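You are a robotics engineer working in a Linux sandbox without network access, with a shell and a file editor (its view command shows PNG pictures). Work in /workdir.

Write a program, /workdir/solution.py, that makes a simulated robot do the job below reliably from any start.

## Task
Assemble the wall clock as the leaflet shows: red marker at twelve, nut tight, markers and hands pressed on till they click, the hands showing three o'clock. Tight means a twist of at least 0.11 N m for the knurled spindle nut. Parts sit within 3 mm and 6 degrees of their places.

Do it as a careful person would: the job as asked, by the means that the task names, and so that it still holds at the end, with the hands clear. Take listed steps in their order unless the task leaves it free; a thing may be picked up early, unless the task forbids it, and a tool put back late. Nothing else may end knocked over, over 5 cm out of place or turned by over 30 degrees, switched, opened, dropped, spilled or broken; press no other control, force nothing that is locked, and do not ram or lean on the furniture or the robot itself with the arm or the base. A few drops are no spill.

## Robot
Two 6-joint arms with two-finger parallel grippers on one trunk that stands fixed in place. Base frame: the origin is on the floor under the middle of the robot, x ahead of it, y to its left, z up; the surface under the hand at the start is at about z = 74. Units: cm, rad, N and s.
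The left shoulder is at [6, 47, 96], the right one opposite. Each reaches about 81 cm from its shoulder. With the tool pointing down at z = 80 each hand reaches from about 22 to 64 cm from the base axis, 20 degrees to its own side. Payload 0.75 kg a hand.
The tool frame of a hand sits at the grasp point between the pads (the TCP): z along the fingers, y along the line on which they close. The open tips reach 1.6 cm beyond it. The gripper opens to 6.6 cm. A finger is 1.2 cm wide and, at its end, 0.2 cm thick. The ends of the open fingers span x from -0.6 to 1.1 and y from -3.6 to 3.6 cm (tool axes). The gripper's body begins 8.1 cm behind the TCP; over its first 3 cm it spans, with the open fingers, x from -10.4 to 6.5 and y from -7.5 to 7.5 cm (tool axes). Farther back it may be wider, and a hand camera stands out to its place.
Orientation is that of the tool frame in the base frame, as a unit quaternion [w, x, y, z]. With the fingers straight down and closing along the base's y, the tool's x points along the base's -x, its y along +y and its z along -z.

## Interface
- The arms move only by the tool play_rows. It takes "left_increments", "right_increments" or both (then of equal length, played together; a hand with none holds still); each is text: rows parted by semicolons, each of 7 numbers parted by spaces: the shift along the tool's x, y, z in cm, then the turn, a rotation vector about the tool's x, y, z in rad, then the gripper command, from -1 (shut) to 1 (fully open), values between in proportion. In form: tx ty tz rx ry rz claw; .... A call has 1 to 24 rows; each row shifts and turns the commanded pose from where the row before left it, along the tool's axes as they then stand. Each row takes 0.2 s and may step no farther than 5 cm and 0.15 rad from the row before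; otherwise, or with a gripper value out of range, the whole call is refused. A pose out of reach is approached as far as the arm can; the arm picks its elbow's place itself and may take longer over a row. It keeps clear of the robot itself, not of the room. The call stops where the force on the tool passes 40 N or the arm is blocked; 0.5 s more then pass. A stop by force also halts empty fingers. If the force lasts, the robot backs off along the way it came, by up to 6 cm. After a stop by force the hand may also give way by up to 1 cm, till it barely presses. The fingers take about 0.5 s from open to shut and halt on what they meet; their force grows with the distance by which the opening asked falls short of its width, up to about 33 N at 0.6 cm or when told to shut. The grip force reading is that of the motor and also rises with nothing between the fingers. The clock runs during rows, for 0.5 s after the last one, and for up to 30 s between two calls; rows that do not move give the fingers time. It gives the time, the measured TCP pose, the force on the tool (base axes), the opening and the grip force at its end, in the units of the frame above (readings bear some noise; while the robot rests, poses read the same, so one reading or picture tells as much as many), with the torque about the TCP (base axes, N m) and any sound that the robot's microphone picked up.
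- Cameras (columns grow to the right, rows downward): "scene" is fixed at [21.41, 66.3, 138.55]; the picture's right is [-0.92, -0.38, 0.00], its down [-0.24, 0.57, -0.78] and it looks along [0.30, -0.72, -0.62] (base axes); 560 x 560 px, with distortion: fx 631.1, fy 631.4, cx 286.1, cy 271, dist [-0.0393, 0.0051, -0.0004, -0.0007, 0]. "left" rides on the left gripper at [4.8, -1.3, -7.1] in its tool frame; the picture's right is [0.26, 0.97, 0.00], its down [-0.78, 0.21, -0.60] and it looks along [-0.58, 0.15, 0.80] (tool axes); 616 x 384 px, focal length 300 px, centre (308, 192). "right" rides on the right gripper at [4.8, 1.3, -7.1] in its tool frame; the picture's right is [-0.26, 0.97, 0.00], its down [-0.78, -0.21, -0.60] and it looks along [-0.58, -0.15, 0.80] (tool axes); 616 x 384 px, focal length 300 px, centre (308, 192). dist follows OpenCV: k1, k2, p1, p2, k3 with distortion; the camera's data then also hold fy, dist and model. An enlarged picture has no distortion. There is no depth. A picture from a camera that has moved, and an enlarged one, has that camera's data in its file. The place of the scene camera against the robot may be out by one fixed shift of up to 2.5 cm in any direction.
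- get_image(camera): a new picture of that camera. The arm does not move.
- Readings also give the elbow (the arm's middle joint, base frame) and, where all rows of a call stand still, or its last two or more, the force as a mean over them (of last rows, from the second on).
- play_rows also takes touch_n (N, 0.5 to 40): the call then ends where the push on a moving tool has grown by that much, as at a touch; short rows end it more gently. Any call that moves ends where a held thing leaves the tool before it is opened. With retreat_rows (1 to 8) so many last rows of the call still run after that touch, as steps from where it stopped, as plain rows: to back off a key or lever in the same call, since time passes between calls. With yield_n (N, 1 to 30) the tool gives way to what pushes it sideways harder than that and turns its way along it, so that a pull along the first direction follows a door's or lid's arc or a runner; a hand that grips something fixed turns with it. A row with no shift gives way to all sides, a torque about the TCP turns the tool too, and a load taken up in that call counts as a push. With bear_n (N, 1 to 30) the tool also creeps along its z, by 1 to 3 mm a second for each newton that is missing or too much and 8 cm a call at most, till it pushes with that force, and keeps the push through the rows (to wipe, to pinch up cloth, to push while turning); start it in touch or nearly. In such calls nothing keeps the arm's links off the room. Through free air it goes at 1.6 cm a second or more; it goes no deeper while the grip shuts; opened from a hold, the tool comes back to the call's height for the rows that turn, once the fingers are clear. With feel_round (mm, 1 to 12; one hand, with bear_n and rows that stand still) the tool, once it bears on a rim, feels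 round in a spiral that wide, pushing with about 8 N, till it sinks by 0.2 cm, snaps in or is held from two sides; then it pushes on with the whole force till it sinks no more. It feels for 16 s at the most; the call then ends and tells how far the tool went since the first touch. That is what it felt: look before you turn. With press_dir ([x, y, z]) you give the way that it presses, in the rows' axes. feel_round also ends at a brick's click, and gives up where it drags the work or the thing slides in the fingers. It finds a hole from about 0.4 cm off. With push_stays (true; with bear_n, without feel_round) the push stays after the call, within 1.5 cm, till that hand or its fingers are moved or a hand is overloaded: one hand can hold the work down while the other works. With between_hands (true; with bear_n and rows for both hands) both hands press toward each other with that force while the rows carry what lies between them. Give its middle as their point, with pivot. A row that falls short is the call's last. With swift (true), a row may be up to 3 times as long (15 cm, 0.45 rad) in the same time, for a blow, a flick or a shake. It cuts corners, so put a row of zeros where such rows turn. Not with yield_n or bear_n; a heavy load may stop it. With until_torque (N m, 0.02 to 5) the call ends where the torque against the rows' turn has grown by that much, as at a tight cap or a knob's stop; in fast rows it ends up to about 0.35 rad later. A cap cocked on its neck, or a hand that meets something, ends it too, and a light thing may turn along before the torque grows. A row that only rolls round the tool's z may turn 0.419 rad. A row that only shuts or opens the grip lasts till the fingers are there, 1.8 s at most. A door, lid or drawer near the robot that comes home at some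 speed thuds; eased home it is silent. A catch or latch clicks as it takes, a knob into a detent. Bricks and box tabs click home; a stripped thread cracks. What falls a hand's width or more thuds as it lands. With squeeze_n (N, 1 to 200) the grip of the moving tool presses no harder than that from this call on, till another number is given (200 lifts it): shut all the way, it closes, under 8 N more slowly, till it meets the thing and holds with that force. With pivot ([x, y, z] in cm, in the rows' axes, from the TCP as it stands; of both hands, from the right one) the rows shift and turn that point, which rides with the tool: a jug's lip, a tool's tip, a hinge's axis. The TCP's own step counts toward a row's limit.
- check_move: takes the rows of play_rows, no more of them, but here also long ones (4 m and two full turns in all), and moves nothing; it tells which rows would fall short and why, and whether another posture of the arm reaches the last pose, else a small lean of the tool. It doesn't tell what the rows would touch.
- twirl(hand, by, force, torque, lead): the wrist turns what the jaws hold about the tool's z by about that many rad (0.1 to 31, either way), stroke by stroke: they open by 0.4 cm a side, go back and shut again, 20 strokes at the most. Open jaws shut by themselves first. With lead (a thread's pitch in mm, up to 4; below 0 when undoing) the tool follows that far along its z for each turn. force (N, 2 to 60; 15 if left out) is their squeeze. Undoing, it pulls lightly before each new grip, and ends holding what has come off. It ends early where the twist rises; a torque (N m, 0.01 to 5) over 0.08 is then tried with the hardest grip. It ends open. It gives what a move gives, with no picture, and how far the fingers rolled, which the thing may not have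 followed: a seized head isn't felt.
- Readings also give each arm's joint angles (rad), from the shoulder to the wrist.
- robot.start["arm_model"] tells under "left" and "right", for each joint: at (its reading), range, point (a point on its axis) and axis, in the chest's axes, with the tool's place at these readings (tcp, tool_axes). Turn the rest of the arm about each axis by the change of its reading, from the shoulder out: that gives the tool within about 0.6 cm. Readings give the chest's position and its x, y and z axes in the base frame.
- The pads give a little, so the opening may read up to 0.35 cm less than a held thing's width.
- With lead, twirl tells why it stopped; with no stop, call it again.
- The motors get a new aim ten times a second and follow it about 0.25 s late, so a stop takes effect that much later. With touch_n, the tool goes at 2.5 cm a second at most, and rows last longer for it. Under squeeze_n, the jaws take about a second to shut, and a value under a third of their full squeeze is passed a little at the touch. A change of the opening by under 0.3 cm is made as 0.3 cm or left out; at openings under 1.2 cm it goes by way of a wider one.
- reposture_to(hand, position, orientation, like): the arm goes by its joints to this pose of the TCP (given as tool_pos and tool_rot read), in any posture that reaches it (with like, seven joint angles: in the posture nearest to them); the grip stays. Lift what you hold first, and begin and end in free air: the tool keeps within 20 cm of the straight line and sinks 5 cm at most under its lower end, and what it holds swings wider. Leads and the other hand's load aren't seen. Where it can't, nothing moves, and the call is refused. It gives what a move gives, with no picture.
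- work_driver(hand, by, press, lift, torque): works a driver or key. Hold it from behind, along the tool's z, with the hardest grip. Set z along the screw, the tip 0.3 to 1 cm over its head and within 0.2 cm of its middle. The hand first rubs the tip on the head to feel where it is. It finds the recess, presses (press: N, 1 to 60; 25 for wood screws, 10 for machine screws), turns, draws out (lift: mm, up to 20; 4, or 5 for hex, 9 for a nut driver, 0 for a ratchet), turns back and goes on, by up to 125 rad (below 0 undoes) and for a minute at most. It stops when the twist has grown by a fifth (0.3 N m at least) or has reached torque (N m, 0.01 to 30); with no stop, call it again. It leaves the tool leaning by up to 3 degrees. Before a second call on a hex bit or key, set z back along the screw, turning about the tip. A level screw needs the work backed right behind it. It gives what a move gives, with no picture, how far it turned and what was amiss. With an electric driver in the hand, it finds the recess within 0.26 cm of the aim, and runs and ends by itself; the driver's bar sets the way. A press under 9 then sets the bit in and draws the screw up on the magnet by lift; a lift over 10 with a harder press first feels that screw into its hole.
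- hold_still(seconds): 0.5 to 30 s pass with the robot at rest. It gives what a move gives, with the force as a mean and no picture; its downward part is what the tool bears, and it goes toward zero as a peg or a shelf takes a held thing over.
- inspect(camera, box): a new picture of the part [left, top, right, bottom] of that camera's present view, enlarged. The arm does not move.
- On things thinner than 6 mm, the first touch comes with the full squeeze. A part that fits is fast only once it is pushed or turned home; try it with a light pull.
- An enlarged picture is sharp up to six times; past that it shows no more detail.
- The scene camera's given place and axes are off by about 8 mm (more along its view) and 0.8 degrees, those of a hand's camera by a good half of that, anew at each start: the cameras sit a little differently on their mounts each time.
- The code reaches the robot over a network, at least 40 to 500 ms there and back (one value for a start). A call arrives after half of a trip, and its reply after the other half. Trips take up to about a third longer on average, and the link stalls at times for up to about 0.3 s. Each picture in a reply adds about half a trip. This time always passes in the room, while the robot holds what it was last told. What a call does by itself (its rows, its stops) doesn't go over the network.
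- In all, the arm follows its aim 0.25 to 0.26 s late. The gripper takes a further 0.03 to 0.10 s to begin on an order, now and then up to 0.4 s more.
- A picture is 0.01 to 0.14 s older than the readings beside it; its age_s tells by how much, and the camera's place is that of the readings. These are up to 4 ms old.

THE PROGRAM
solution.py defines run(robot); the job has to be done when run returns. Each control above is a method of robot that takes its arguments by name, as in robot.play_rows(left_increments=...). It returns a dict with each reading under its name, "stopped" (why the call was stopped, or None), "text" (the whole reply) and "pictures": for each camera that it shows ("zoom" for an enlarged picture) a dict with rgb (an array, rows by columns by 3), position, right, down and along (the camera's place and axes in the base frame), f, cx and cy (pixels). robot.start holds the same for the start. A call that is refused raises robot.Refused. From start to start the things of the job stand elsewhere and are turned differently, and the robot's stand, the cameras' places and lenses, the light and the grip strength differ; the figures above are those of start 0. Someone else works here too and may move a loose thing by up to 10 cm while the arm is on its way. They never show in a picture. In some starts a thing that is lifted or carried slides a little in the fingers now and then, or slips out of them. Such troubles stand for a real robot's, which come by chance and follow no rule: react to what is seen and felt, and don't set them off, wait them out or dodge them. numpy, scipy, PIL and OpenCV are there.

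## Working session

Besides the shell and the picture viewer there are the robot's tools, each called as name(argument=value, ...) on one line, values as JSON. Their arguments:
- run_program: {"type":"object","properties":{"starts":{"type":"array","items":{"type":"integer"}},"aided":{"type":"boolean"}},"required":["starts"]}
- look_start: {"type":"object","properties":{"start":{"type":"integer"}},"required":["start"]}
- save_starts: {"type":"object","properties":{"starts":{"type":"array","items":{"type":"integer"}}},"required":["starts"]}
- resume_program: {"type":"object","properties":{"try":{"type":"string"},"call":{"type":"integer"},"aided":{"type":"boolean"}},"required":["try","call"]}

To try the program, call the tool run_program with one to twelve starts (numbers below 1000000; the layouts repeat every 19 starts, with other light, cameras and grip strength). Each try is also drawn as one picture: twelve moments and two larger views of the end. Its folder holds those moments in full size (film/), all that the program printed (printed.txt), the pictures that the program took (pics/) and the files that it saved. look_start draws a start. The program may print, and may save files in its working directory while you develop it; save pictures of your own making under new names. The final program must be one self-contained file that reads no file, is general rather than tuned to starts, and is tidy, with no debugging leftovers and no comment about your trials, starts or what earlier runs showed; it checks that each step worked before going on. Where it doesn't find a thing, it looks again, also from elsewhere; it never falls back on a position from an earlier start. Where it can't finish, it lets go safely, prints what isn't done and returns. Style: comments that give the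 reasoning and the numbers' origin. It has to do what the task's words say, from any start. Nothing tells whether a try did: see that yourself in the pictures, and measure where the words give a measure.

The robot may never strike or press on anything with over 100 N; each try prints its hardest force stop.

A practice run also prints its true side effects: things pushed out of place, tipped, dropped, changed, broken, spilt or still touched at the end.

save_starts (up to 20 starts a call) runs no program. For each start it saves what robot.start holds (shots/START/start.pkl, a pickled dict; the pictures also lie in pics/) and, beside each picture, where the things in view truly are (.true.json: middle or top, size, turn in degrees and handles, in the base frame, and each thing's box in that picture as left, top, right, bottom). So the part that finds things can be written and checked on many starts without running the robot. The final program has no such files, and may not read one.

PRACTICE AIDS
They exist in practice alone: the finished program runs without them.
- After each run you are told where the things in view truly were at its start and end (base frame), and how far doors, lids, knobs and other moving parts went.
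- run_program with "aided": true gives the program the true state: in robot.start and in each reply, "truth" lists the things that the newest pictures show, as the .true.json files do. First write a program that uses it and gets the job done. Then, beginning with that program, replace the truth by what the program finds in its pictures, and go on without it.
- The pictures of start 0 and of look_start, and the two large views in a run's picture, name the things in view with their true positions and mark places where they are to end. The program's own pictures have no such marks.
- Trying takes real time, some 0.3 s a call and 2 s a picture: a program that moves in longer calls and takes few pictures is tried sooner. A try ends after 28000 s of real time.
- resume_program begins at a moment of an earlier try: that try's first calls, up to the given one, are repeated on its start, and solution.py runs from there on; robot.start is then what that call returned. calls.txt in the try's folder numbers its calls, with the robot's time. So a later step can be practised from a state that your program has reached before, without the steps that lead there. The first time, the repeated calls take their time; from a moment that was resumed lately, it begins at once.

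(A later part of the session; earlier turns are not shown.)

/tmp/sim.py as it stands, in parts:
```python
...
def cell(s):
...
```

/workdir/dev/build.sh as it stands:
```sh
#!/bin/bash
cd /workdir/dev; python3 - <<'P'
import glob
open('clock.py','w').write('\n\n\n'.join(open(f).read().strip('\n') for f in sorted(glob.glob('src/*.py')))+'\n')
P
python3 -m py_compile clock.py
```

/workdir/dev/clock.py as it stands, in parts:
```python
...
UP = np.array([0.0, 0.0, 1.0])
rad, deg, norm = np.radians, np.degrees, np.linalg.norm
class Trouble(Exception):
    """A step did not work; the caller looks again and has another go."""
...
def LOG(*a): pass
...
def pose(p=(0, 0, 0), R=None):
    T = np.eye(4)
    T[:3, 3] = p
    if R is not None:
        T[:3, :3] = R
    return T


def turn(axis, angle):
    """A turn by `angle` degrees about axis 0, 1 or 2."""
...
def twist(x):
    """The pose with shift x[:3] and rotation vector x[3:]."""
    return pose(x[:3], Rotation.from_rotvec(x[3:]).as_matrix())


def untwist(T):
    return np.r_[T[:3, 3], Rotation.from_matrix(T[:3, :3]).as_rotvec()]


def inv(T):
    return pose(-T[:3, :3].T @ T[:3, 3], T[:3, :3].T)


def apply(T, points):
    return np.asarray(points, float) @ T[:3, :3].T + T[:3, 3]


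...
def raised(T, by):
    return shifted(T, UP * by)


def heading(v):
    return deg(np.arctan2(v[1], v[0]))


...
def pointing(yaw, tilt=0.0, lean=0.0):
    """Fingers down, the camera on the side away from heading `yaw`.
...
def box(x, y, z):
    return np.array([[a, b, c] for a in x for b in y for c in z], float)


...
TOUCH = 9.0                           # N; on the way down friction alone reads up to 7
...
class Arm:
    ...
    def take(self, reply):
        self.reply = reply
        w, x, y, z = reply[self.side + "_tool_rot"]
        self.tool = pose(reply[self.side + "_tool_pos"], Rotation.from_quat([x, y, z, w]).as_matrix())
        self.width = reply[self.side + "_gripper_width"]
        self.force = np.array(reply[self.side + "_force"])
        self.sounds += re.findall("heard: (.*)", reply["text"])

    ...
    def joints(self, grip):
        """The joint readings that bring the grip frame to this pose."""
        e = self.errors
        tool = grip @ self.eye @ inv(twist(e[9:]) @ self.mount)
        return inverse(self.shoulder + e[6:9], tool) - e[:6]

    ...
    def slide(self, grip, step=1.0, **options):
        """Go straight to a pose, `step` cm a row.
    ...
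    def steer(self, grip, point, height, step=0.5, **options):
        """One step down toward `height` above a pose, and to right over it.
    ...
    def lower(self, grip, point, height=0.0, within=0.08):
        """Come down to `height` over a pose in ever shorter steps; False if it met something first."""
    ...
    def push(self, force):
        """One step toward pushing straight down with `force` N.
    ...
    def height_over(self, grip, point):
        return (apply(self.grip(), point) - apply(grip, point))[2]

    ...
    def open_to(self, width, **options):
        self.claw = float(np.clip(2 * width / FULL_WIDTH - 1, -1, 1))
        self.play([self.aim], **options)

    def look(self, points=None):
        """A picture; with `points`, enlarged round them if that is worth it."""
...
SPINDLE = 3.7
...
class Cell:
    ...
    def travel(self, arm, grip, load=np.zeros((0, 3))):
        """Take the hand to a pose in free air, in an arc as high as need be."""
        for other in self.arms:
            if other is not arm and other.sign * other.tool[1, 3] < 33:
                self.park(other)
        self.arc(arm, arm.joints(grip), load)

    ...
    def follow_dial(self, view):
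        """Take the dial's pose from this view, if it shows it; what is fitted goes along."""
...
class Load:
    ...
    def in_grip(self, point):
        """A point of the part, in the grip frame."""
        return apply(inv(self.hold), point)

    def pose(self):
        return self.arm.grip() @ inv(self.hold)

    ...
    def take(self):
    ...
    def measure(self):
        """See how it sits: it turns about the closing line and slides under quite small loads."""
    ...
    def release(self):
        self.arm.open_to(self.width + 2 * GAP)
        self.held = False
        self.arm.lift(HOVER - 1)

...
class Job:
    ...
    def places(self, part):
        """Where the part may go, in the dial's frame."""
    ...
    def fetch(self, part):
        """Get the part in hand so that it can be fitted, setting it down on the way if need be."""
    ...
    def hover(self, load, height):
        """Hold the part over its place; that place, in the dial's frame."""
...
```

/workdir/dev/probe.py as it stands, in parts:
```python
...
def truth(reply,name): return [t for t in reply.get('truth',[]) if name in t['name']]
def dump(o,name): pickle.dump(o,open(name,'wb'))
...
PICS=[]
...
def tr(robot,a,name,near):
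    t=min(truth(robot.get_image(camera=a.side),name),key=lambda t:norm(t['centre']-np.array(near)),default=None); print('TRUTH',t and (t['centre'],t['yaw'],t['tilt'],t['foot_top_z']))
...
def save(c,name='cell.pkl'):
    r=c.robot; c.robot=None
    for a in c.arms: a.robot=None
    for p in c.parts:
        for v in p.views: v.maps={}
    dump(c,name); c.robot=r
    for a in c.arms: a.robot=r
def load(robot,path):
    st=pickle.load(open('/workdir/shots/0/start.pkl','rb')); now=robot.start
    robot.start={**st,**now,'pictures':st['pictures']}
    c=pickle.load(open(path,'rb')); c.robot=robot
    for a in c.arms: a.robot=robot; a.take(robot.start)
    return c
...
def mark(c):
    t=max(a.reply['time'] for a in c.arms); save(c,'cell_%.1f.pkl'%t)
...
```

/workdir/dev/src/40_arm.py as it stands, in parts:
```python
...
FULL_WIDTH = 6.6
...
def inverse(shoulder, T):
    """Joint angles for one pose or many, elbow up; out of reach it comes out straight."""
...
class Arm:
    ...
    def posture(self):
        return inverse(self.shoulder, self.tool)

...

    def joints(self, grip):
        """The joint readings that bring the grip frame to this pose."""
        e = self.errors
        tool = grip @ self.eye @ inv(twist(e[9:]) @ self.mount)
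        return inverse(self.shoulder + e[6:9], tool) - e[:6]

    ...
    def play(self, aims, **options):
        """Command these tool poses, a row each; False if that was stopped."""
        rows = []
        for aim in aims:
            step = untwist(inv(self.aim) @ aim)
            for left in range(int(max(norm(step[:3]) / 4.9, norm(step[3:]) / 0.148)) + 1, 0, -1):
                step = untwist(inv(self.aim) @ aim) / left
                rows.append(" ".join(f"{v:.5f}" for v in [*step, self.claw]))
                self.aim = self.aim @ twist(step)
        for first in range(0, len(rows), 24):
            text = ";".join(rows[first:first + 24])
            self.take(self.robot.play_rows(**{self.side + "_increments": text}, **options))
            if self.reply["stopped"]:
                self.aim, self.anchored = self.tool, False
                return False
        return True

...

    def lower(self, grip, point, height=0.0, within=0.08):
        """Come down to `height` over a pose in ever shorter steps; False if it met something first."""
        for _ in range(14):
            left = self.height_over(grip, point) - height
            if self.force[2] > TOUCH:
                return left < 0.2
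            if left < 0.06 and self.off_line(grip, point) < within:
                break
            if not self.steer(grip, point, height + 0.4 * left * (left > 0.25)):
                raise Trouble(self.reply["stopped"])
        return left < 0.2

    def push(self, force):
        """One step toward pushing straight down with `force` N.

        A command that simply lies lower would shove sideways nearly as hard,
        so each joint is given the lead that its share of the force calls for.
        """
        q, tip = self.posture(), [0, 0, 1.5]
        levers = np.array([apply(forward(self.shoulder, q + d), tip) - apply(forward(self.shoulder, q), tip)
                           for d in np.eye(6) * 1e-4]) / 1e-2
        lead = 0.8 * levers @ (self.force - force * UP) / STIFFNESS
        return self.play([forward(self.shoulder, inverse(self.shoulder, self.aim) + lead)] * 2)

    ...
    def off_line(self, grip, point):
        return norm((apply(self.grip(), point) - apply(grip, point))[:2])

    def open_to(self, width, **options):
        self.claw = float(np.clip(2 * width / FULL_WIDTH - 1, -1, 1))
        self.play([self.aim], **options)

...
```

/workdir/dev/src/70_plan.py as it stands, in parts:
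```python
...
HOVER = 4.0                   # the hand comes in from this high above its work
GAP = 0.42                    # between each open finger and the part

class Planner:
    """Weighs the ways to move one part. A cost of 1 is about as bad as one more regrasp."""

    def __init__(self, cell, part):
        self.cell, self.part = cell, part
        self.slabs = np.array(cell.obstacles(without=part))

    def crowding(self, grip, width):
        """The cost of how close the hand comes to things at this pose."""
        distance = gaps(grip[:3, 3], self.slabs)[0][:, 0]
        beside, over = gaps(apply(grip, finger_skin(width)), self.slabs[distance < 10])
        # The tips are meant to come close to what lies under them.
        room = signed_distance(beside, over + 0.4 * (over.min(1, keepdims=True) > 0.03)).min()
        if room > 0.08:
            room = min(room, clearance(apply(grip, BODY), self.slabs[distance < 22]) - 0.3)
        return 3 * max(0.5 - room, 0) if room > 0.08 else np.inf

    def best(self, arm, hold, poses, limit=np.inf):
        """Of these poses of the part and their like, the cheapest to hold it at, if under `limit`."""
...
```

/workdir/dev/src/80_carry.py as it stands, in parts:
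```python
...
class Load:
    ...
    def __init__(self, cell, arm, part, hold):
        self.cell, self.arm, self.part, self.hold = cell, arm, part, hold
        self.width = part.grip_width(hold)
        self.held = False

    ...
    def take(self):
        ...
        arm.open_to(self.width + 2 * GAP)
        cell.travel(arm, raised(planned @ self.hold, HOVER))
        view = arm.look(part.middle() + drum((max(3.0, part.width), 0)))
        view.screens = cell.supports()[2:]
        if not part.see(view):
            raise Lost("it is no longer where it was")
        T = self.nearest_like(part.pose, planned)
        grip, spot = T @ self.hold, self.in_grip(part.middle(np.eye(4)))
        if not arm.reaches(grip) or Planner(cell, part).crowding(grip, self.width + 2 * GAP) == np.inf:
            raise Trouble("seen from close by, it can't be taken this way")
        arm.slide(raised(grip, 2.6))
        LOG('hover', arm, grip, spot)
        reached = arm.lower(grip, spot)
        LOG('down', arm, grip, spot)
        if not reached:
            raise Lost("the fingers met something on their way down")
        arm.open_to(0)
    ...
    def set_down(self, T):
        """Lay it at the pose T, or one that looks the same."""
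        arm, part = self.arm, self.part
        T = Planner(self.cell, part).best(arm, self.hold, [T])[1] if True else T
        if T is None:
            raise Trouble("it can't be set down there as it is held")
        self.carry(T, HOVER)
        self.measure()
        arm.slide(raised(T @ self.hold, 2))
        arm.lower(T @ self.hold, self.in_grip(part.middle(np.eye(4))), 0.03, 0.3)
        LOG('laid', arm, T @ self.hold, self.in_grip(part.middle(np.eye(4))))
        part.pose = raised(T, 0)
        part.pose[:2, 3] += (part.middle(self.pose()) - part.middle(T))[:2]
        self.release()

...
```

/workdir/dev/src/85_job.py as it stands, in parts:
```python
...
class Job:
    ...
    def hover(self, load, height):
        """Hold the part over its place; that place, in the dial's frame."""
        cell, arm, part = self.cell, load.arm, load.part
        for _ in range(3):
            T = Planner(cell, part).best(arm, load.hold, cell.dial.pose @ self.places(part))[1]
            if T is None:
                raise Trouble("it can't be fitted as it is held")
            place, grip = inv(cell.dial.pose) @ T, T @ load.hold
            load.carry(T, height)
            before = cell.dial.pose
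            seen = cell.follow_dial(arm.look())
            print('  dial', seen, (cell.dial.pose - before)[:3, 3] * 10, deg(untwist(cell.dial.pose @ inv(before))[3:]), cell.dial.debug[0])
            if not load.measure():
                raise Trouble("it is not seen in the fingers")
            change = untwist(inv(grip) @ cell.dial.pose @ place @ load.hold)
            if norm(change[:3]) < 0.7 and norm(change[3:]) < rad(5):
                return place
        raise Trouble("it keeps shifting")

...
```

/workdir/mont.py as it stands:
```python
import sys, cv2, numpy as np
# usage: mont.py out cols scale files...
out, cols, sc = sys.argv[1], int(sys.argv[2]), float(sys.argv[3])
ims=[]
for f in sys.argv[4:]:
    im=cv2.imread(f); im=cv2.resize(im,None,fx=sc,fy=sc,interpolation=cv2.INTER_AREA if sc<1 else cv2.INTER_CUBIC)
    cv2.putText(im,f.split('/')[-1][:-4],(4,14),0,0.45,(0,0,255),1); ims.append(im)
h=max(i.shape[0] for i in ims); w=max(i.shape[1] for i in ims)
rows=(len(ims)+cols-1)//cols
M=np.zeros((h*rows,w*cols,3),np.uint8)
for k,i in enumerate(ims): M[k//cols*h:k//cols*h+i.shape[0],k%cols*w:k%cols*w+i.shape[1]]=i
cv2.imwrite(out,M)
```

```bash
cd /workdir; head -n 48 runs/027_start0/printed.txt; tail -n 1 runs/027_start0/calls.txt; ls runs/027_start0
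```

```text
black round marker left 0.1 20 False
   down [ 0.5  0.3 -1.2] F [-5  2  2] w 2.39 
  dial True [ 0.05  0.05 -0.05] [ 0.06 -0.01  0.04] 178
   inhand [-0.7  0.1 -0.1] [ 0.5 -0.3 -0.5] 1.00
   inhand [ 0.   0.  -0.1] [-0.1 -0.   0.1] 0.81
   over [-0.   0.1  7.6] F [ 3 -4  1] w 1.45 
   in [-0.  -0.   7.5] F [ 3 -5  2] w 1.45 
   in [-0.  -0.1  7.4] F [ 2 -2  3] w 1.45 
   in [-0.  -0.2  7.3] F [ 1 -2  2] w 1.45 
   eased [-0.8  0.5  0.1] F [-5  5 -5] w 1.45 
black round marker True 41 s
black round marker left 0.3 46 False
   down [-0.3  0.6 -1. ] F [-4  3  4] w 2.46 
  dial True [-0.06  0.56 -0.2 ] [-0.02 -0.06 -0.15] 147
   inhand [-0.9  0.2 -0. ] [-0.   0.6  0. ] 0.97
   inhand [-0.   0.  -0.1] [ 0.   0.4 -0.1] 0.98
   over [ 0.4 -0.2 11.9] F [-3  3  0] w 1.45 
   in [-0.1  0.2 11. ] F [1 0 3] w 1.45 
   in [-0.6 -0.2  8. ] F [-3  3  4] w 1.45 
   in [-1.1 -0.3  5.4] F [-5  5  4] w 1.45 
   eased [-1.2 -0.5  0.6] F [ 6 -9  1] w 1.45 
black round marker True 37 s
black round marker right 1.4 90 [ 42.91 -18.36  75.54]
   down [-0.5  0.3 -0.9] F [-1 -1  3] w 2.37 
   inhand [-0.1 -0.1  0.1] [0.2 1.  0.3] 1.00
   laid [-1.1 -0.7  0.2] F [-3 -4  4] w 1.45 
black round marker right 0.3 46 False
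   down [-0.8 -0.1 -0.8] F [-2 -4  5] w 2.46 
  dial True [ 0.17 -0.61  0.29] [ 0.06  0.04 -0.08] 171
   inhand [ 1.  -0.1 -0. ] [ 0.  -0.  -0.1] 1.00
   inhand [-0.  0. -0.] [-0.   0.   0.2] 1.00
   over [-0.3  0.5 11.5] F [-2  0  2] w 1.45 
   in [-1.3  0.3  8.6] F [-7 -2  3] w 1.45 
   in [-0.6  0.5  7.9] F [-10  -3   4] w 1.45 
   in [-0.1  0.9  7.9] F [-3 -3  6] w 1.45 
   eased [-0.6  0.5  0.3] F [-10  -2   1] w 1.45 
black round marker True 61 s
black round marker right 0.1 20 False
   down [ 0.3 -0.3 -2.5] F [-3 -2  4] w 2.44 
  dial True [-0.23  0.3  -0.04] [-0.03  0.02 -0.06] 262
   inhand [-0.9 -0.3 -0. ] [ 0.2  0.5 -0.3] 0.94
   inhand [ 0.1  0.  -0.2] [ 0.1 -6.2 -0.3] 0.73
   over [-0.  -0.4  9.9] F [ 0 -2  3] w 1.45 
   in [-0.  -0.4  9.6] F [-2 -1  3] w 1.45 
   in [ 0.6 -0.2  9. ] F [-4 -2  4] w 1.45 
   in [1.3 0.9 7.6] F [0 0 4] w 1.45 
   eased [0.9 1.4 0.5] F [1 2 0] w 1.45 
black round marker True 41 s
750 1012.1 s play_rows
calls.txt
cell.pkl
cell_1012.1.pkl
cell_556.5.pkl
cell_596.9.pkl
cell_669.0.pkl
cell_709.3.pkl
cell_783.9.pkl
cell_856.4.pkl
cell_934.2.pkl
film
film.png
pics
pics.pkl
printed.txt
solution.py
```

View /workdir/runs/027_start0/film.png

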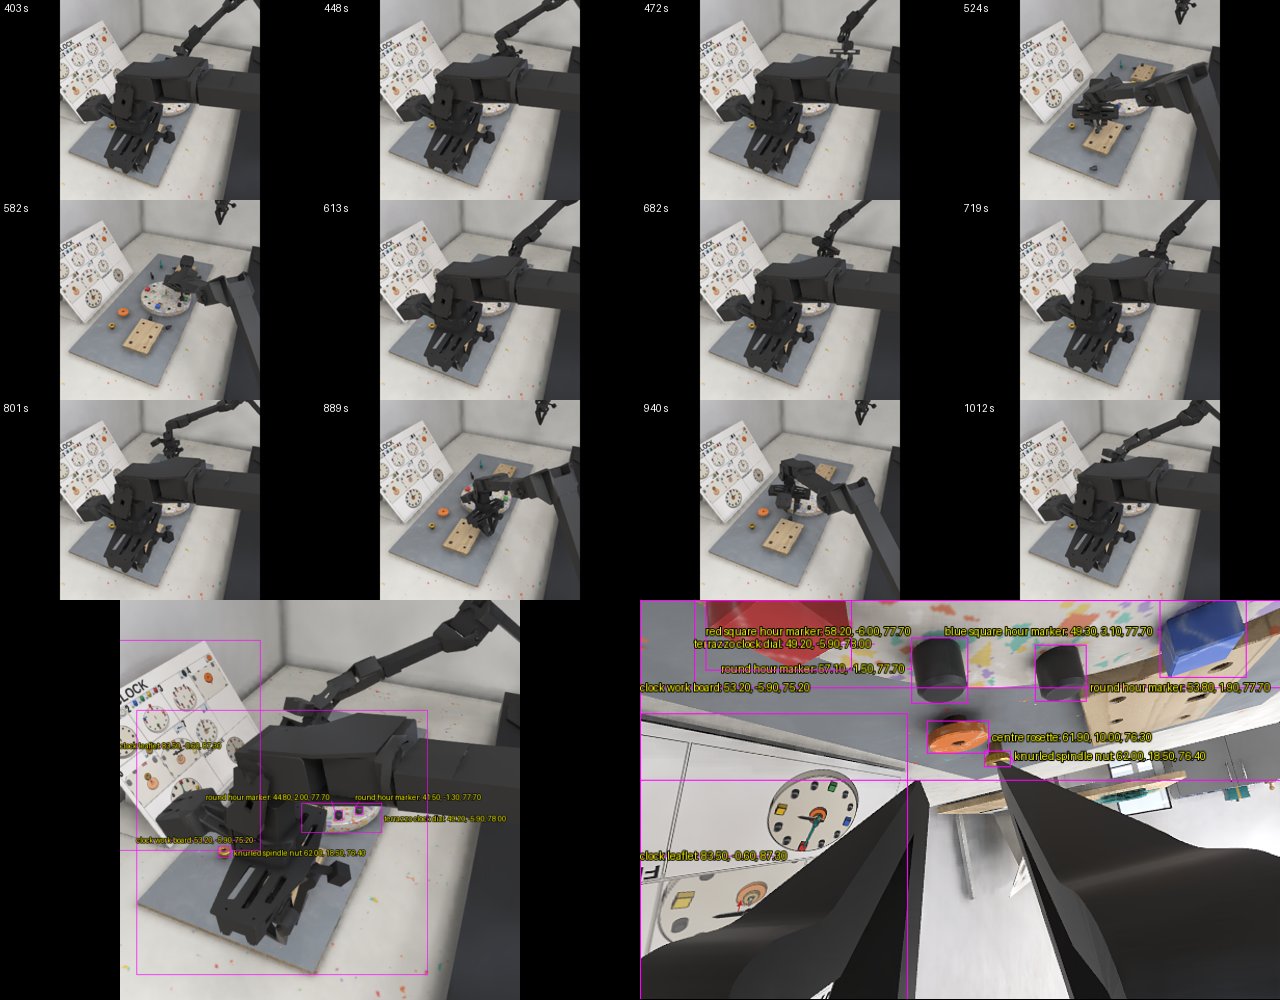

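```bash
cd /workdir; cat > solution.py <<'E'
import sys,os; sys.path.insert(0,'/workdir/dev')
from probe import *
def thread_on(J,part,heights,force=9):
    c=J.cell; load=J.fetch(part); arm=load.arm
    seat=J.places(part)[0][2,3]
    place=J.hover(load,SPINDLE+3-seat); T=c.dial.pose@place@pose(-UP*seat)
    arm.slide(raised(T@load.hold,SPINDLE+1.5)); arm.lower(T@load.hold,load.in_grip(0*UP),SPINDLE+.5,.1)
    load.measure(); arm.look(apply(T,box([-1,1],[-1,1],[0,5.5])))
    grip,pt=T@load.hold,load.in_grip(0*UP)
    for h in heights:
        arm.steer(grip,pt,h); clock.LOG(f'h{h}',arm,grip,pt)
        if arm.force[2]>TOUCH: break
    for k in range(4):
        if arm.height_over(grip,pt)<heights[-1]+.1: break
        arm.push(force); clock.LOG('guide',arm,grip,pt)
    arm.look(apply(T,box([-2,2],[-2,2],[0,4])))
    load.release(); arm.look(apply(T,box([-2,2],[-2,2],[0,4])))
    part.pose,part.fitted=c.dial.pose@place,True
    tr(c.robot,arm,part.kind,T[:3,3]); mark(c)
def run(robot):
    c=load(robot,'/workdir/runs/027_start0/cell.pkl'); J=Job(c)
    try:
        thread_on(J,c.parts[12],[3.8,3.4,2.9,2.4,1.9,1.5,1.1,.7,.3,.05])
        thread_on(J,c.parts[13],[3.8,3.4,2.9,2.4,2.0,1.7,1.4,1.2,1.0])
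    except Trouble as e: print('TROUBLE',e)
    dump(PICS,'pics.pkl'); save(c)
E
```

```text
(no output)
```

resume_program(try="027_start0", call=750, aided=true)

```text
start 0: the program ran to its end; ended at 1033 s after 13 calls; force stops 0; side effects: wc rosette is still touched; picture: runs/028_start0/film.png
truly, at the start (base frame, cm): terrazzo clock dial middle [49.3, -5.9, 78.0], turned -91.0 degrees; centre rosette middle [61.9, 10.0, 76.3], turned -91.0 degrees; round hour marker middle [41.8, 10.1, 75.7], turned -31.0 degrees; round hour marker middle [46.0, 31.8, 75.7], turned 119.0 degrees; yellow square hour marker middle [51.6, 23.0, 76.6], turned -91.0 degrees; round hour marker middle [50.4, 8.4, 75.7], turned 13.0 degrees; round hour marker middle [51.5, 17.8, 76.6], turned -91.0 degrees; green square hour marker middle [51.1, -24.4, 76.6], turned -91.0 degrees; round hour marker middle [41.1, -21.5, 75.7], turned -43.0 degrees; round hour marker middle [40.0, -28.5, 75.7], turned -66.0 degrees; blue square hour marker middle [37.9, 17.8, 75.8], turned -143.0 degrees; round hour marker middle [54.4, -31.9, 75.7], turned -90.0 degrees; round hour marker middle [51.0, -34.8, 76.6], turned -91.0 degrees; red square hour marker middle [42.0, -37.3, 75.8], turned -66.0 degrees; knurled spindle nut middle [62.0, 18.5, 76.4], turned -91.0 degrees; short hour hand middle [62.5, -20.3, 76.3], turned -56.0 degrees
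truly, at the end (base frame, cm): terrazzo clock dial middle [49.2, -5.9, 78.0], turned -91.0 degrees; centre rosette middle [62.1, 9.8, 79.5], turned -91.0 degrees; round hour marker middle [53.8, 1.9, 77.7], turned -169.0 degrees; round hour marker middle [41.4, -10.3, 77.7], turned 101.0 degrees; yellow square hour marker middle [49.1, -14.9, 77.7], turned 88.0 degrees; round hour marker middle [57.1, -1.5, 77.7], turned -96.0 degrees; round hour marker middle [41.5, -1.3, 77.7], turned -85.0 degrees; blue square hour marker middle [49.3, 3.1, 77.7], turned 90.0 degrees; round hour marker middle [44.8, 2.0, 77.7], turned 164.0 degrees; knurled spindle nut middle [62.0, 18.5, 76.4], turned -91.0 degrees; short hour hand middle [62.5, -20.3, 76.3], turned -56.0 degrees; long minute hand middle [62.6, -33.1, 76.5], turned -156.0 degrees; clock work board middle [53.2, -5.9, 75.2], turned -91.0 degrees; clock leaflet middle [83.5, -0.6, 87.3], turned -90.0 degrees
orange rosette left 0.6 46 False
   down [ 0.2  0.1 -2.1] F [-3  2  2] w 5.24 
TROUBLE it can't be fitted as it is held
```

```bash
cd /workdir; python3 - <<'E'
p='dev/src/70_plan.py'; s=open(p).read()
s=s.replace('''    def __init__(self, cell, part):
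        self.cell, self.part = cell, part
''','''    def __init__(self, cell, part, least=0.08):
        """`least` is the room that the hand must have. A plan under way is not
        given up for the millimetre or two by which a grasp comes out differently."""
        self.cell, self.part, self.least = cell, part, least
''').replace("if room > 0.08:","if room > self.least:").replace("if room > 0.08 else","if room > self.least else")
s=s.replace("GAP = 0.42 ","LENIENT = -0.25\nGAP = 0.42 ")
open(p,'w').write(s)
p='dev/src/80_carry.py'; s=open(p).read()
s=s.replace("Planner(self.cell, part).best(arm, self.hold, [T])[1] if True else T","Planner(self.cell, part, LENIENT).best(arm, self.hold, [T])[1]")
s=s.replace("Planner(cell, part).crowding(grip, self.width + 2 * GAP) == np.inf","Planner(cell, part, 0).crowding(grip, self.width + 2 * GAP) == np.inf")
open(p,'w').write(s)
p='dev/src/85_job.py'; s=open(p).read()
s=s.replace("T = Planner(cell, part).best(arm, load.hold","T = Planner(cell, part, LENIENT).best(arm, load.hold")
open(p,'w').write(s)
E
dev/build.sh
```

```text
(no output)
```

resume_program(try="027_start0", call=750, aided=true)

```text
start 0: the program ran to its end; ended at 1094 s after 71 calls; force stops 0; side effects: none; picture: runs/029_start0/film.png
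truly, at the start (base frame, cm): terrazzo clock dial middle [49.3, -5.9, 78.0], turned -91.0 degrees; centre rosette middle [61.9, 10.0, 76.3], turned -91.0 degrees; round hour marker middle [41.8, 10.1, 75.7], turned -31.0 degrees; round hour marker middle [46.0, 31.8, 75.7], turned 119.0 degrees; yellow square hour marker middle [51.6, 23.0, 76.6], turned -91.0 degrees; round hour marker middle [50.4, 8.4, 75.7], turned 13.0 degrees; round hour marker middle [51.5, 17.8, 76.6], turned -91.0 degrees; green square hour marker middle [51.1, -24.4, 76.6], turned -91.0 degrees; round hour marker middle [41.1, -21.5, 75.7], turned -43.0 degrees; round hour marker middle [40.0, -28.5, 75.7], turned -66.0 degrees; blue square hour marker middle [37.9, 17.8, 75.8], turned -143.0 degrees; round hour marker middle [54.4, -31.9, 75.7], turned -90.0 degrees; round hour marker middle [51.0, -34.8, 76.6], turned -91.0 degrees; red square hour marker middle [42.0, -37.3, 75.8], turned -66.0 degrees; knurled spindle nut middle [62.0, 18.5, 76.4], turned -91.0 degrees; short hour hand middle [62.5, -20.3, 76.3], turned -56.0 degrees
truly, at the end (base frame, cm): terrazzo clock dial middle [49.2, -5.9, 78.0], turned -91.0 degrees; centre rosette middle [49.2, -5.8, 77.9], turned -105.0 degrees; round hour marker middle [53.8, 1.9, 77.7], turned -169.0 degrees; round hour marker middle [41.4, -10.3, 77.7], turned 101.0 degrees; yellow square hour marker middle [49.1, -14.9, 77.7], turned 88.0 degrees; round hour marker middle [57.1, -1.5, 77.7], turned -96.0 degrees; round hour marker middle [41.5, -1.3, 77.7], turned -85.0 degrees; green square hour marker middle [40.2, -5.8, 77.7], turned -90.0 degrees; round hour marker middle [57.0, -10.5, 77.7], turned -118.0 degrees; round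 hour marker middle [44.6, -13.6, 77.7], turned 138.0 degrees; blue square hour marker middle [49.3, 3.1, 77.7], turned 90.0 degrees; round hour marker middle [44.8, 2.0, 77.7], turned 164.0 degrees; round hour marker middle [53.6, -13.7, 77.7], turned -106.0 degrees; red square hour marker middle [58.2, -6.0, 77.7], turned 179.0 degrees; knurled spindle nut middle [49.2, -5.9, 79.5], turned -74.0 degrees; short hour hand middle [62.5, -20.3, 76.3], turned -56.0 degrees
orange rosette left 0.6 46 False
   down [ 0.  -0.2 -1.6] F [-8  8  3] w 5.24 
  dial True [-0.65  0.02 -0.23] [0.07 0.01 0.13] 149
   inhand [-0.7 -0.   0. ] [ 0.2 -0.8 -0.6] 0.91
   inhand [0.  0.3 0. ] [ 0.1 -0.1 -0.3] 0.97
   h3.8 [ 0.3  0.5 40.3] F [ 1 -1  2] w 4.28 
   h3.4 [-0.4  0.2 35.1] F [-2  1  3] w 4.28 
   h2.9 [-0.4  0.2 29.8] F [0 1 2] w 4.28 
   h2.4 [ 0.1  0.3 23.7] F [-2  0  2] w 4.28 
   h1.9 [ 0.1  0.6 19.4] F [-2  0  2] w 4.28 
   h1.5 [ 0.5 -0.7 15.3] F [-1  2  2] w 4.28 
   h1.1 [0.3 0.3 8.7] F [-6 10  3] w 4.28 
   h0.7 [ 0.3 -0.   8.2] F [-2  1  3] w 4.28 
   h0.3 [0.4 0.4 3.1] F [-2  3  4] w 4.28 
   h0.05 [0.3 0.5 1.2] F [-7 11  4] w 4.28 
TRUTH ([49.2, -5.8, 77.9], -105.0, 0, [77.5, 78.3])
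brass nut left 0.5 38 False
   down [ 0.5 -0.5 -3. ] F [-13   4   2] w 3.17 
  dial True [ 0.05  0.42 -0.03] [-0.01  0.05 -0.02] 182
   inhand [-1.2  0.3  0. ] [ 0.1  2.6 -0.1] 0.92
   inhand [0. 0. 0.] [ 0.   0.2 -0.1] 0.86
   h3.8 [-0.7  0.5 36.9] F [-1  0 -3] w 2.23 
   h3.4 [ 2.  -1.8 39.4] F [ 6 -7 -2] w 2.23 
   h2.9 [ 1.  -0.6 37.3] F [ 3 -4  1] w 2.23 
   h2.4 [ 1.2 -1.7 35.6] F [0 0 4] w 2.23 
   h2.0 [-0.4  0.6 18.2] F [-2  4  6] w 2.23 
   h1.7 [-0.4  0.5 18.1] F [-4  5  7] w 2.23 
   h1.4 [-0.1 -0.5 16.8] F [-8  9 12] w 2.23 
   guide [-0.  -0.7 16.8] F [-3  4 13] w 2.23 
   guide [-0.  -0.6 16.8] F [-5  5 10] w 2.23 
   guide [-0.  -0.7 16.8] F [ 1  1 12] w 2.23 
   guide [-0.1 -0.5 16.9] F [-6  6  7] w 2.23 
TRUTH ([49.2, -5.9, 79.5], -74.0, 0, [79.0, 80.0])
```

```bash
cd /workdir; python3 mont.py pics/n.png 2 1 $(ls runs/029_start0/pics/*zoom.png | tail -n 9 | sed -n '1,3p;7,9p'); tail -n 1 runs/029_start0/calls.txt
```

```text
821 1094.0 s get_image
```

View /workdir/pics/n.png

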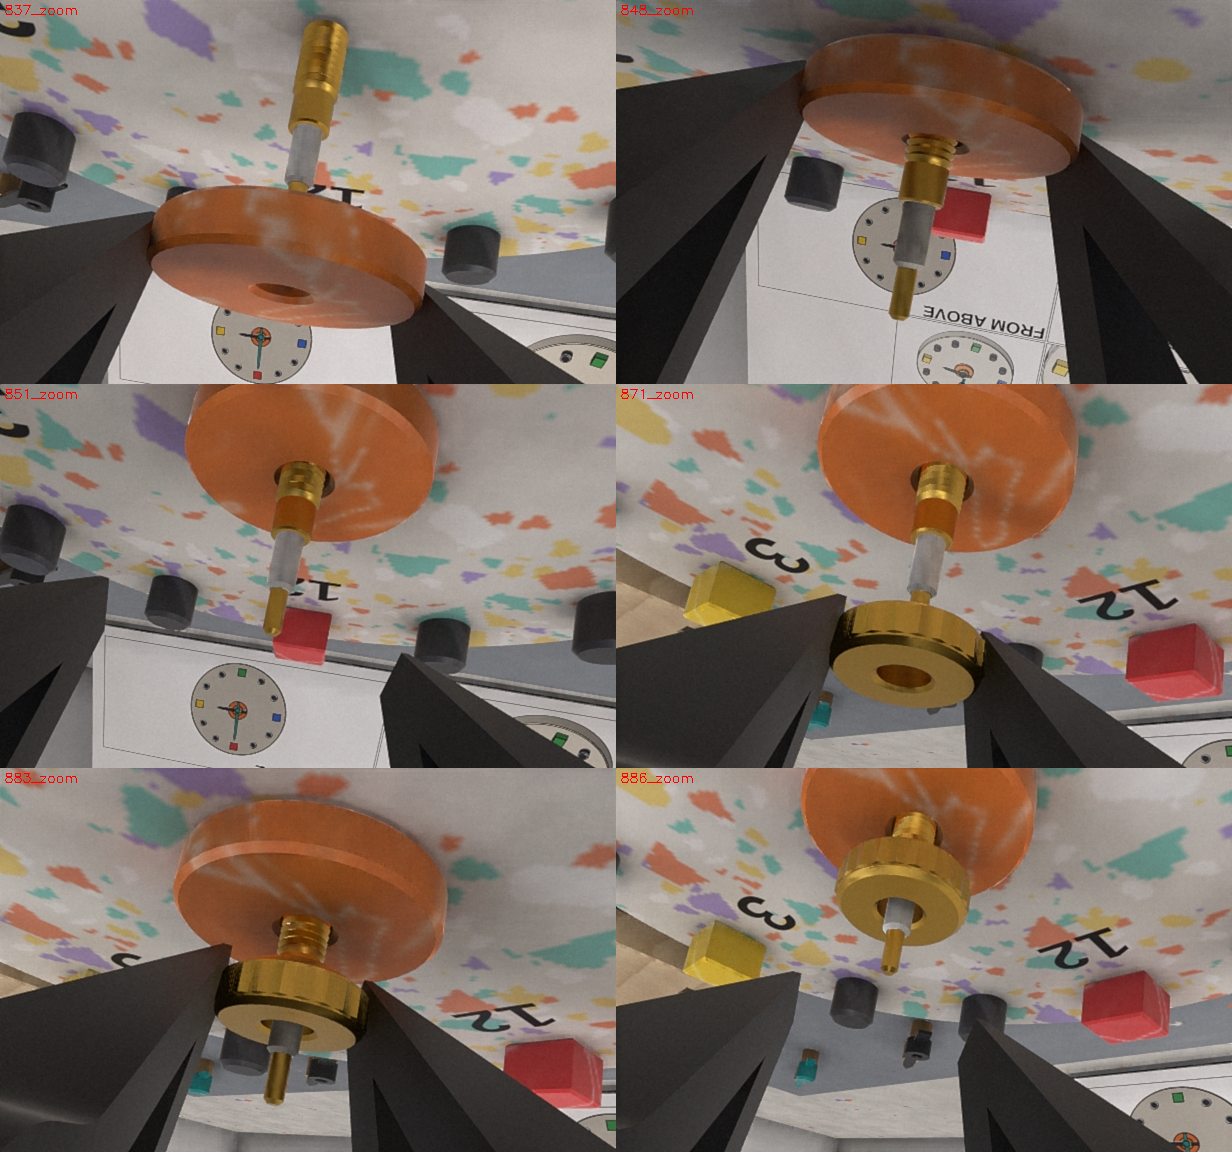

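```bash
cd /workdir; cat > /tmp/e.py <<'E'
import sys; sys.path.insert(0,'/workdir/dev')
from probe import *
for s in range(4):
    c=pickle.load(open(f'/workdir/runs/023_start{s}/cell.pkl','rb'))
    for a in c.arms:
        G=twist(a.errors[9:])@a.mount@inv(a.eye)
        print(s,a.side,G[:3,3],deg(untwist(G)[3:]).round(1),'D %.1f'%norm((c.dial.pose[:3,3]-a.shoulder-a.errors[6:9])[:2]))
E
python3 /tmp/e.py
cat > solution.py <<'E'
import sys,os; sys.path.insert(0,'/workdir/dev')
from probe import *
def txt(r): return [l for l in r['text'].split('\n') if not l.startswith(('left','right','time','chest')) and l.strip()]
def run(robot):
    c=load(robot,'/workdir/runs/029_start0/cell.pkl'); a=c.arms[1]
    P=c.dial.pose@pose(UP*1.5); out=heading(P[:3,3]-a.shoulder)
    G=twist(a.errors[9:])@a.mount@inv(a.eye); axis=apply(inv(G),[0,0,G[2,3]-.3])
    grip=pose(apply(P,UP*.55))@pointing(out,7)@turn(2,0)@pose(-axis)
    print(a.joints(grip),a.joints(raised(grip,4)))
    a.open_to(3.3); c.travel(a,raised(grip,4)); print(c.follow_dial(a.look()),c.dial.pose[:3,3]-P[:3,3])
    P=c.dial.pose@pose(UP*1.5); grip=pose(apply(P,UP*.55))@pointing(out,7)@turn(2,0)@pose(-axis)
    a.slide(raised(grip,2.6)); a.lower(grip,axis); clock.LOG('down',a,grip,axis)
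    for k in range(4):
        a.take(robot.twirl(hand=a.side,by=[1.0,3.0,6.3,6.3][k],force=15,torque=0.15,lead=1.25)); print(txt(a.reply),a.reply['time'],a.reply['right_joint angles'][-1],a.reply['right_wrist_torque'])
        clock.LOG('tw',a,grip,axis); tr(robot,a,'nut',P[:3,3])
    save(c)
E
```

```text
0 left [0.28 0.01 1.55] [ 0.1 -0.3  2.3] D 68.2
0 right [0.36 0.05 1.68] [ 0.1 -0.2 -1. ] D 59.8
1 left [0.35 0.07 1.6 ] [-0.  -0.4 -0.8] D 63.5
1 right [0.37 0.02 1.72] [ 0.1 -0.2 -2. ] D 50.6
2 left [0.28 0.   1.57] [ 0.1 -0.2 -0.2] D 67.8
2 right [0.33 0.01 1.67] [ 0.  -0.3  0. ] D 59.5
3 left [ 0.39 -0.03  1.49] [-0.  -0.3 -1.4] D 74.0
3 right [ 0.31 -0.01  1.78] [-0.  -0.4 -0. ] D 55.9
```

resume_program(try="029_start0", call=821, aided=true)

```text
start 0: the program ran to its end; ended at 1208 s after 18 calls; force stops 0; side effects: wc nut is still touched; picture: runs/030_start0/film.png
truly, at the start (base frame, cm): terrazzo clock dial middle [49.3, -5.9, 78.0], turned -91.0 degrees; centre rosette middle [61.9, 10.0, 76.3], turned -91.0 degrees; round hour marker middle [41.8, 10.1, 75.7], turned -31.0 degrees; round hour marker middle [46.0, 31.8, 75.7], turned 119.0 degrees; yellow square hour marker middle [51.6, 23.0, 76.6], turned -91.0 degrees; round hour marker middle [50.4, 8.4, 75.7], turned 13.0 degrees; round hour marker middle [51.5, 17.8, 76.6], turned -91.0 degrees; green square hour marker middle [51.1, -24.4, 76.6], turned -91.0 degrees; round hour marker middle [41.1, -21.5, 75.7], turned -43.0 degrees; round hour marker middle [40.0, -28.5, 75.7], turned -66.0 degrees; blue square hour marker middle [37.9, 17.8, 75.8], turned -143.0 degrees; round hour marker middle [54.4, -31.9, 75.7], turned -90.0 degrees; round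 hour marker middle [51.0, -34.8, 76.6], turned -91.0 degrees; red square hour marker middle [42.0, -37.3, 75.8], turned -66.0 degrees; knurled spindle nut middle [62.0, 18.5, 76.4], turned -91.0 degrees; short hour hand middle [62.5, -20.3, 76.3], turned -56.0 degrees
truly, at the end (base frame, cm): terrazzo clock dial middle [49.2, -5.9, 78.0], turned -91.0 degrees; centre rosette middle [49.2, -5.8, 77.9], turned -95.0 degrees; yellow square hour marker middle [49.1, -14.9, 77.7], turned 88.0 degrees; round hour marker middle [57.1, -1.5, 77.7], turned -96.0 degrees; round hour marker middle [41.5, -1.3, 77.7], turned -85.0 degrees; green square hour marker middle [40.2, -5.8, 77.7], turned -90.0 degrees; round hour marker middle [57.0, -10.5, 77.7], turned -118.0 degrees; round hour marker middle [44.6, -13.6, 77.7], turned 138.0 degrees; round hour marker middle [44.8, 2.0, 77.7], turned 164.0 degrees; round hour marker middle [53.6, -13.7, 77.7], turned -106.0 degrees; red square hour marker middle [58.2, -6.0, 77.7], turned 179.0 degrees; knurled spindle nut middle [49.2, -5.9, 79.5], turned 113.0 degrees; short hour hand middle [62.5, -20.3, 76.3], turned -56.0 degrees; long minute hand middle [62.7, -33.1, 76.5], turned -156.0 degrees; clock work board middle [53.3, -5.9, 75.2], turned -91.0 degrees; clock leaflet middle [83.5, -0.6, 87.3], turned -90.0 degrees
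[0.75 0.96 0.86 0.02 1.2  0.03] [0.75 0.92 0.81 0.02 1.3  0.03]
True [ 0.05 -0.07 -1.5 ]
   down [-0.3  0.5 -4. ] F [3 3 2] w 3.24 
['fingers rolled: 0.995', 'strokes: 1'] 1118.0 1.026 [0.17, -0.13, 0.0]
   tw [-1.9  0.4 -5.2] F [-10  -9   0] w 3.66 
TRUTH ([49.2, -5.9, 79.5], -125.0, 0, [79.0, 80.0])
['fingers rolled: 1.623', 'strokes: 5', 'stopped: the arm has no room for the strokes'] 1147.5 3.06 [-0.23, 0.1, 0.05]
   tw [ 1.4  1.4 -1.8] F [8 9 4] w 2.28 the arm has no room for the strokes
TRUTH ([49.2, -5.9, 79.5], 150.0, 0, [79.0, 79.9])
['fingers rolled: 0.017', 'strokes: 1', 'stopped: the grip shut on nothing'] 1166.8 3.06 [0.12, -0.13, -0.02]
   tw [-1.1 -0.7 -8.5] F [-1 -2  0] w 2.76 the grip shut on nothing
TRUTH ([49.2, -5.9, 79.5], 149.0, 0, [79.0, 79.9])
['fingers rolled: 0.681', 'strokes: 4', 'stopped: the arm has no room for the strokes'] 1207.8 2.721 [0.12, -0.19, 0.0]
   tw [-0.  -0.1 -6.3] F [-7 -5 -1] w 2.28 the arm has no room for the strokes
TRUTH ([49.2, -5.9, 79.5], 113.0, 0, [79.0, 79.9])
```

```bash
cd /workdir; python3 - <<'E'
p='dev/src/40_arm.py'; s=open(p).read()
a=s.index("    def lower("); b=s.index("    def push(")
s=s[:a]+'''    def lower(self, grip, point, height=0.0, within=0.08):
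        """Come down to `height` over a pose; False if it met something first.

        The shoulder moves in jumps of up to 0.45 cm, so the last step is made
        no shorter than that, and the last 0.15 cm are not insisted on.
        """
        for _ in range(12):
            left = self.height_over(grip, point) - height
            if self.force[2] > TOUCH or left < 0.15 and self.off_line(grip, point) < within:
                break
            stay = left if left < 0.15 else 0 if left < 0.9 else max(0.55, 0.45 * left)
            if not self.steer(grip, point, height + stay):
                raise Trouble(self.reply["stopped"])
        return self.height_over(grip, point) - height < 0.25

    def roll(self, angle, step, **options):
        """Let the fingers go where `claw` says, then turn the last joint alone; False if stopped."""
        n = int(abs(angle) / step) + 1
        return self.play([self.aim @ turn(2, deg(angle) * k / n) for k in range(n + 1)], **options)

'''+s[b:]
s=s.replace('''            for left in range(int(max(norm(step[:3]) / 4.9, norm(step[3:]) / 0.148)) + 1, 0, -1):''','''            most = 0.41 if norm(step[:5]) < 1e-6 else 0.148       # a pure roll may be longer
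            for left in range(int(max(norm(step[:3]) / 4.9, norm(step[3:]) / most)) + 1, 0, -1):''')
s=s.replace('''    def joints(self, grip):''','''    def roll_axis(self):
        """Where the last joint's axis passes between the pads, in the grip frame."""
        tool = self.eye @ inv(twist(self.errors[9:]) @ self.mount)
        return tool[:3, 3] - tool[:3, 2] * (tool[2, 3] + 0.3)

    def joints(self, grip):''')
s=s.replace('''    def open_to(self, width, **options):
        self.claw = float(np.clip(2 * width / FULL_WIDTH - 1, -1, 1))
''','''    def set_claw(self, width):
        self.claw = float(np.clip(2 * width / FULL_WIDTH - 1, -1, 1))

    def open_to(self, width, **options):
        self.set_claw(width)
''')
open(p,'w').write(s)
E
dev/build.sh
cat >> dev/probe.py <<'E'
def txt(r): return [l for l in r['text'].split('\n') if not l.startswith(('left','right','time','chest')) and l.strip()]
E
cat > solution.py <<'E'
import sys,os; sys.path.insert(0,'/workdir/dev')
from probe import *
def run(robot):
    c=load(robot,'/workdir/runs/029_start0/cell.pkl'); a=c.arms[1]
    out=heading(c.dial.pose[:3,3]-a.shoulder); axis=a.roll_axis(); A=1.2
    def G(z): return pose(apply(c.dial.pose,UP*(z+.3)))@pointing(out,8)@turn(2,-deg(A))@pose(-axis)
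    a.open_to(3.3); c.travel(a,raised(G(1.6),4)); c.follow_dial(a.look())
    a.slide(raised(G(1.6),2.6)); a.lower(G(1.6),axis); clock.LOG('down',a,G(1.6),axis); print(a.posture())
    def tq(): return round(np.array(a.reply['right_wrist_torque'])@a.tool[:3,2],3)
    turned=0
    for k in range(22):
        r0=a.posture()[5]; a.set_claw(0); ok=a.roll(2*A,.4,until_torque=0.07,squeeze_n=8); turned+=a.posture()[5]-r0
        s='%d %.2f tq %s F %s w %s %s %s'%(k,turned,tq(),a.force.round(),a.width,((apply(a.grip(),axis)-apply(G(0),axis))*10).round(1),txt(a.reply))
        if not ok:
            r0=a.posture()[5]; a.roll(max(A-r0,.3),.06,until_torque=0.16,squeeze_n=25); print('  tight',round(a.posture()[5]-r0,2),tq(),txt(a.reply)); done=bool(a.reply['stopped'])
        a.set_claw(3.3); a.roll(-A-inverse(a.shoulder,a.aim)[5],.4,squeeze_n=200)
        z=max(1.15,1.65-turned/2/np.pi*.125)
        a.lower(G(z),axis)
        t=truth(robot.get_image(camera='right'),'nut')[0] if k%4==0 or not ok else None
        print(s,t and (t['yaw'],t['foot_top_z']))
        if not ok and done: break
    save(c)
E
```

```text
(no output)
```

resume_program(try="029_start0", call=821, aided=true)

```text
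start 0: the program ran to its end; ended at 1256 s after 82 calls; force stops 0; side effects: none; picture: runs/031_start0/film.png
truly, at the start (base frame, cm): terrazzo clock dial middle [49.3, -5.9, 78.0], turned -91.0 degrees; centre rosette middle [61.9, 10.0, 76.3], turned -91.0 degrees; round hour marker middle [41.8, 10.1, 75.7], turned -31.0 degrees; round hour marker middle [46.0, 31.8, 75.7], turned 119.0 degrees; yellow square hour marker middle [51.6, 23.0, 76.6], turned -91.0 degrees; round hour marker middle [50.4, 8.4, 75.7], turned 13.0 degrees; round hour marker middle [51.5, 17.8, 76.6], turned -91.0 degrees; green square hour marker middle [51.1, -24.4, 76.6], turned -91.0 degrees; round hour marker middle [41.1, -21.5, 75.7], turned -43.0 degrees; round hour marker middle [40.0, -28.5, 75.7], turned -66.0 degrees; blue square hour marker middle [37.9, 17.8, 75.8], turned -143.0 degrees; round hour marker middle [54.4, -31.9, 75.7], turned -90.0 degrees; round hour marker middle [51.0, -34.8, 76.6], turned -91.0 degrees; red square hour marker middle [42.0, -37.3, 75.8], turned -66.0 degrees; knurled spindle nut middle [62.0, 18.5, 76.4], turned -91.0 degrees; short hour hand middle [62.5, -20.3, 76.3], turned -56.0 degrees
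truly, at the end (base frame, cm): terrazzo clock dial middle [49.2, -5.9, 78.0], turned -91.0 degrees; centre rosette middle [49.3, -5.8, 77.9], turned 29.0 degrees; round hour marker middle [41.4, -10.3, 77.7], turned 101.0 degrees; yellow square hour marker middle [49.1, -14.9, 77.7], turned 88.0 degrees; round hour marker middle [57.1, -1.5, 77.7], turned -96.0 degrees; round hour marker middle [41.5, -1.3, 77.7], turned -85.0 degrees; green square hour marker middle [40.2, -5.8, 77.7], turned -90.0 degrees; round hour marker middle [57.0, -10.5, 77.7], turned -118.0 degrees; round hour marker middle [44.6, -13.6, 77.7], turned 138.0 degrees; blue square hour marker middle [49.3, 3.1, 77.7], turned 90.0 degrees; round hour marker middle [44.8, 2.0, 77.7], turned 164.0 degrees; round hour marker middle [53.6, -13.7, 77.7], turned -106.0 degrees; red square hour marker middle [58.2, -6.0, 77.7], turned 179.0 degrees; knurled spindle nut middle [49.2, -5.9, 78.8], turned -86.0 degrees; short hour hand middle [62.5, -20.3, 76.3], turned -56.0 degrees; long minute hand middle [62.7, -33.1, 76.5], turned -156.0 degrees
   down [-0.3 -0.6 -0.5] F [1 2 2] w 3.24 
[ 0.76  0.94  0.92  0.01  1.14 -1.17]
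0 2.40 tq -0.086 F [4. 5. 5.] w 2.3 [-2.7  2.  12. ] [] (154.0, [79.0, 79.9])
1 4.78 tq -0.006 F [-4. -1.  0.] w 2.3 [-1.2  1.1 10.6] [] None
2 7.16 tq -0.056 F [0. 1. 2.] w 2.35 [ 0.1  0.9 10.8] [] None
3 9.54 tq -0.083 F [-1.  0.  0.] w 2.3 [-2.2  1.1 10.7] [] None
  tight 0.8 -0.095 []
4 11.12 tq 0.016 F [-2. -3. -1.] w 2.3 [-0.1  0.3 10.5] ['stopped in row 7 (right hand): the torque grew by the amount asked; the commanded pose is now the measured one'] (-7.0, [78.8, 79.8])
5 13.51 tq -0.072 F [4. 4. 4.] w 2.3 [ 1.  -0.  11.6] [] None
6 15.89 tq -0.094 F [3. 6. 1.] w 2.35 [-0.6  0.7 10.6] [] None
7 18.29 tq -0.031 F [-2. -1. -0.] w 2.32 [-0.2  0.3 11.4] [] None
8 20.67 tq -0.066 F [2. 3. 0.] w 2.37 [-0.7  0.4 10.9] [] (-168.0, [78.6, 79.6])
9 23.04 tq -0.024 F [-3. -2.  1.] w 2.3 [-0.4  0.5 11.9] [] None
10 25.43 tq -0.064 F [-1.  0. -0.] w 2.37 [-1.2  0.6 10.7] [] None
11 27.83 tq -0.032 F [-3. -4.  1.] w 2.3 [-0.4  0.1 10.9] [] None
12 30.21 tq -0.041 F [-3. -2.  0.] w 2.37 [ 0.3 -0.2 12.2] [] (12.0, [78.5, 79.4])
13 32.59 tq -0.027 F [-9. -8.  0.] w 2.3 [-0.5  0.1 11. ] [] None
14 34.97 tq -0.085 F [-2. -1. -1.] w 2.35 [-0.2  0.  10.8] [] None
15 37.34 tq -0.084 F [-0. -1. -1.] w 2.3 [-1.2  0.1 10.6] [] None
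  tight 0.25 0.131 ['stopped in row 7 (right hand): the torque grew by the amount asked; the commanded pose is now the measured one']
16 38.27 tq 0.134 F [7. 6. 4.] w 2.3 [-0.2 -0.7  9.9] ['stopped in row 4 (right hand): the torque grew by the amount asked; the commanded pose is now the measured one'] (-86.0, [78.3, 79.2])
```

```bash
cd /workdir; tail -n 2 runs/031_start0/calls.txt
cat > solution.py <<'E'
import sys,os; sys.path.insert(0,'/workdir/dev')
from probe import *
def run(robot):
    c=load(robot,'/workdir/runs/031_start0/cell.pkl'); a=c.arms[1]
    def tq(): return round(np.array(a.reply['right_wrist_torque'])@a.tool[:3,2],3)
    o=[]
    for d in [.3,.3,.05,.05,-.05,-.05,-.05,.2,.05,.05,.05]:
        a.roll(d,.1); o.append(tq())
    print('free',o)
    a.open_to(0); r0=a.posture()[5]
    for k in range(24):
        a.roll(.03 if k<14 else .08,.1); t=truth(robot.get_image(camera='right'),'nut')[0] if k%3==0 else None
        print(k,'%.3f lag %.3f'%(a.posture()[5]-r0,inverse(a.shoulder,a.aim)[5]-a.posture()[5]),tq(),a.force.round(),txt(a.reply),t and t['yaw'])
        if a.sounds and 'crack' in a.sounds[-1]: break
E
```

```text
902 1255.4 s play_rows
903 1255.6 s get_image
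```

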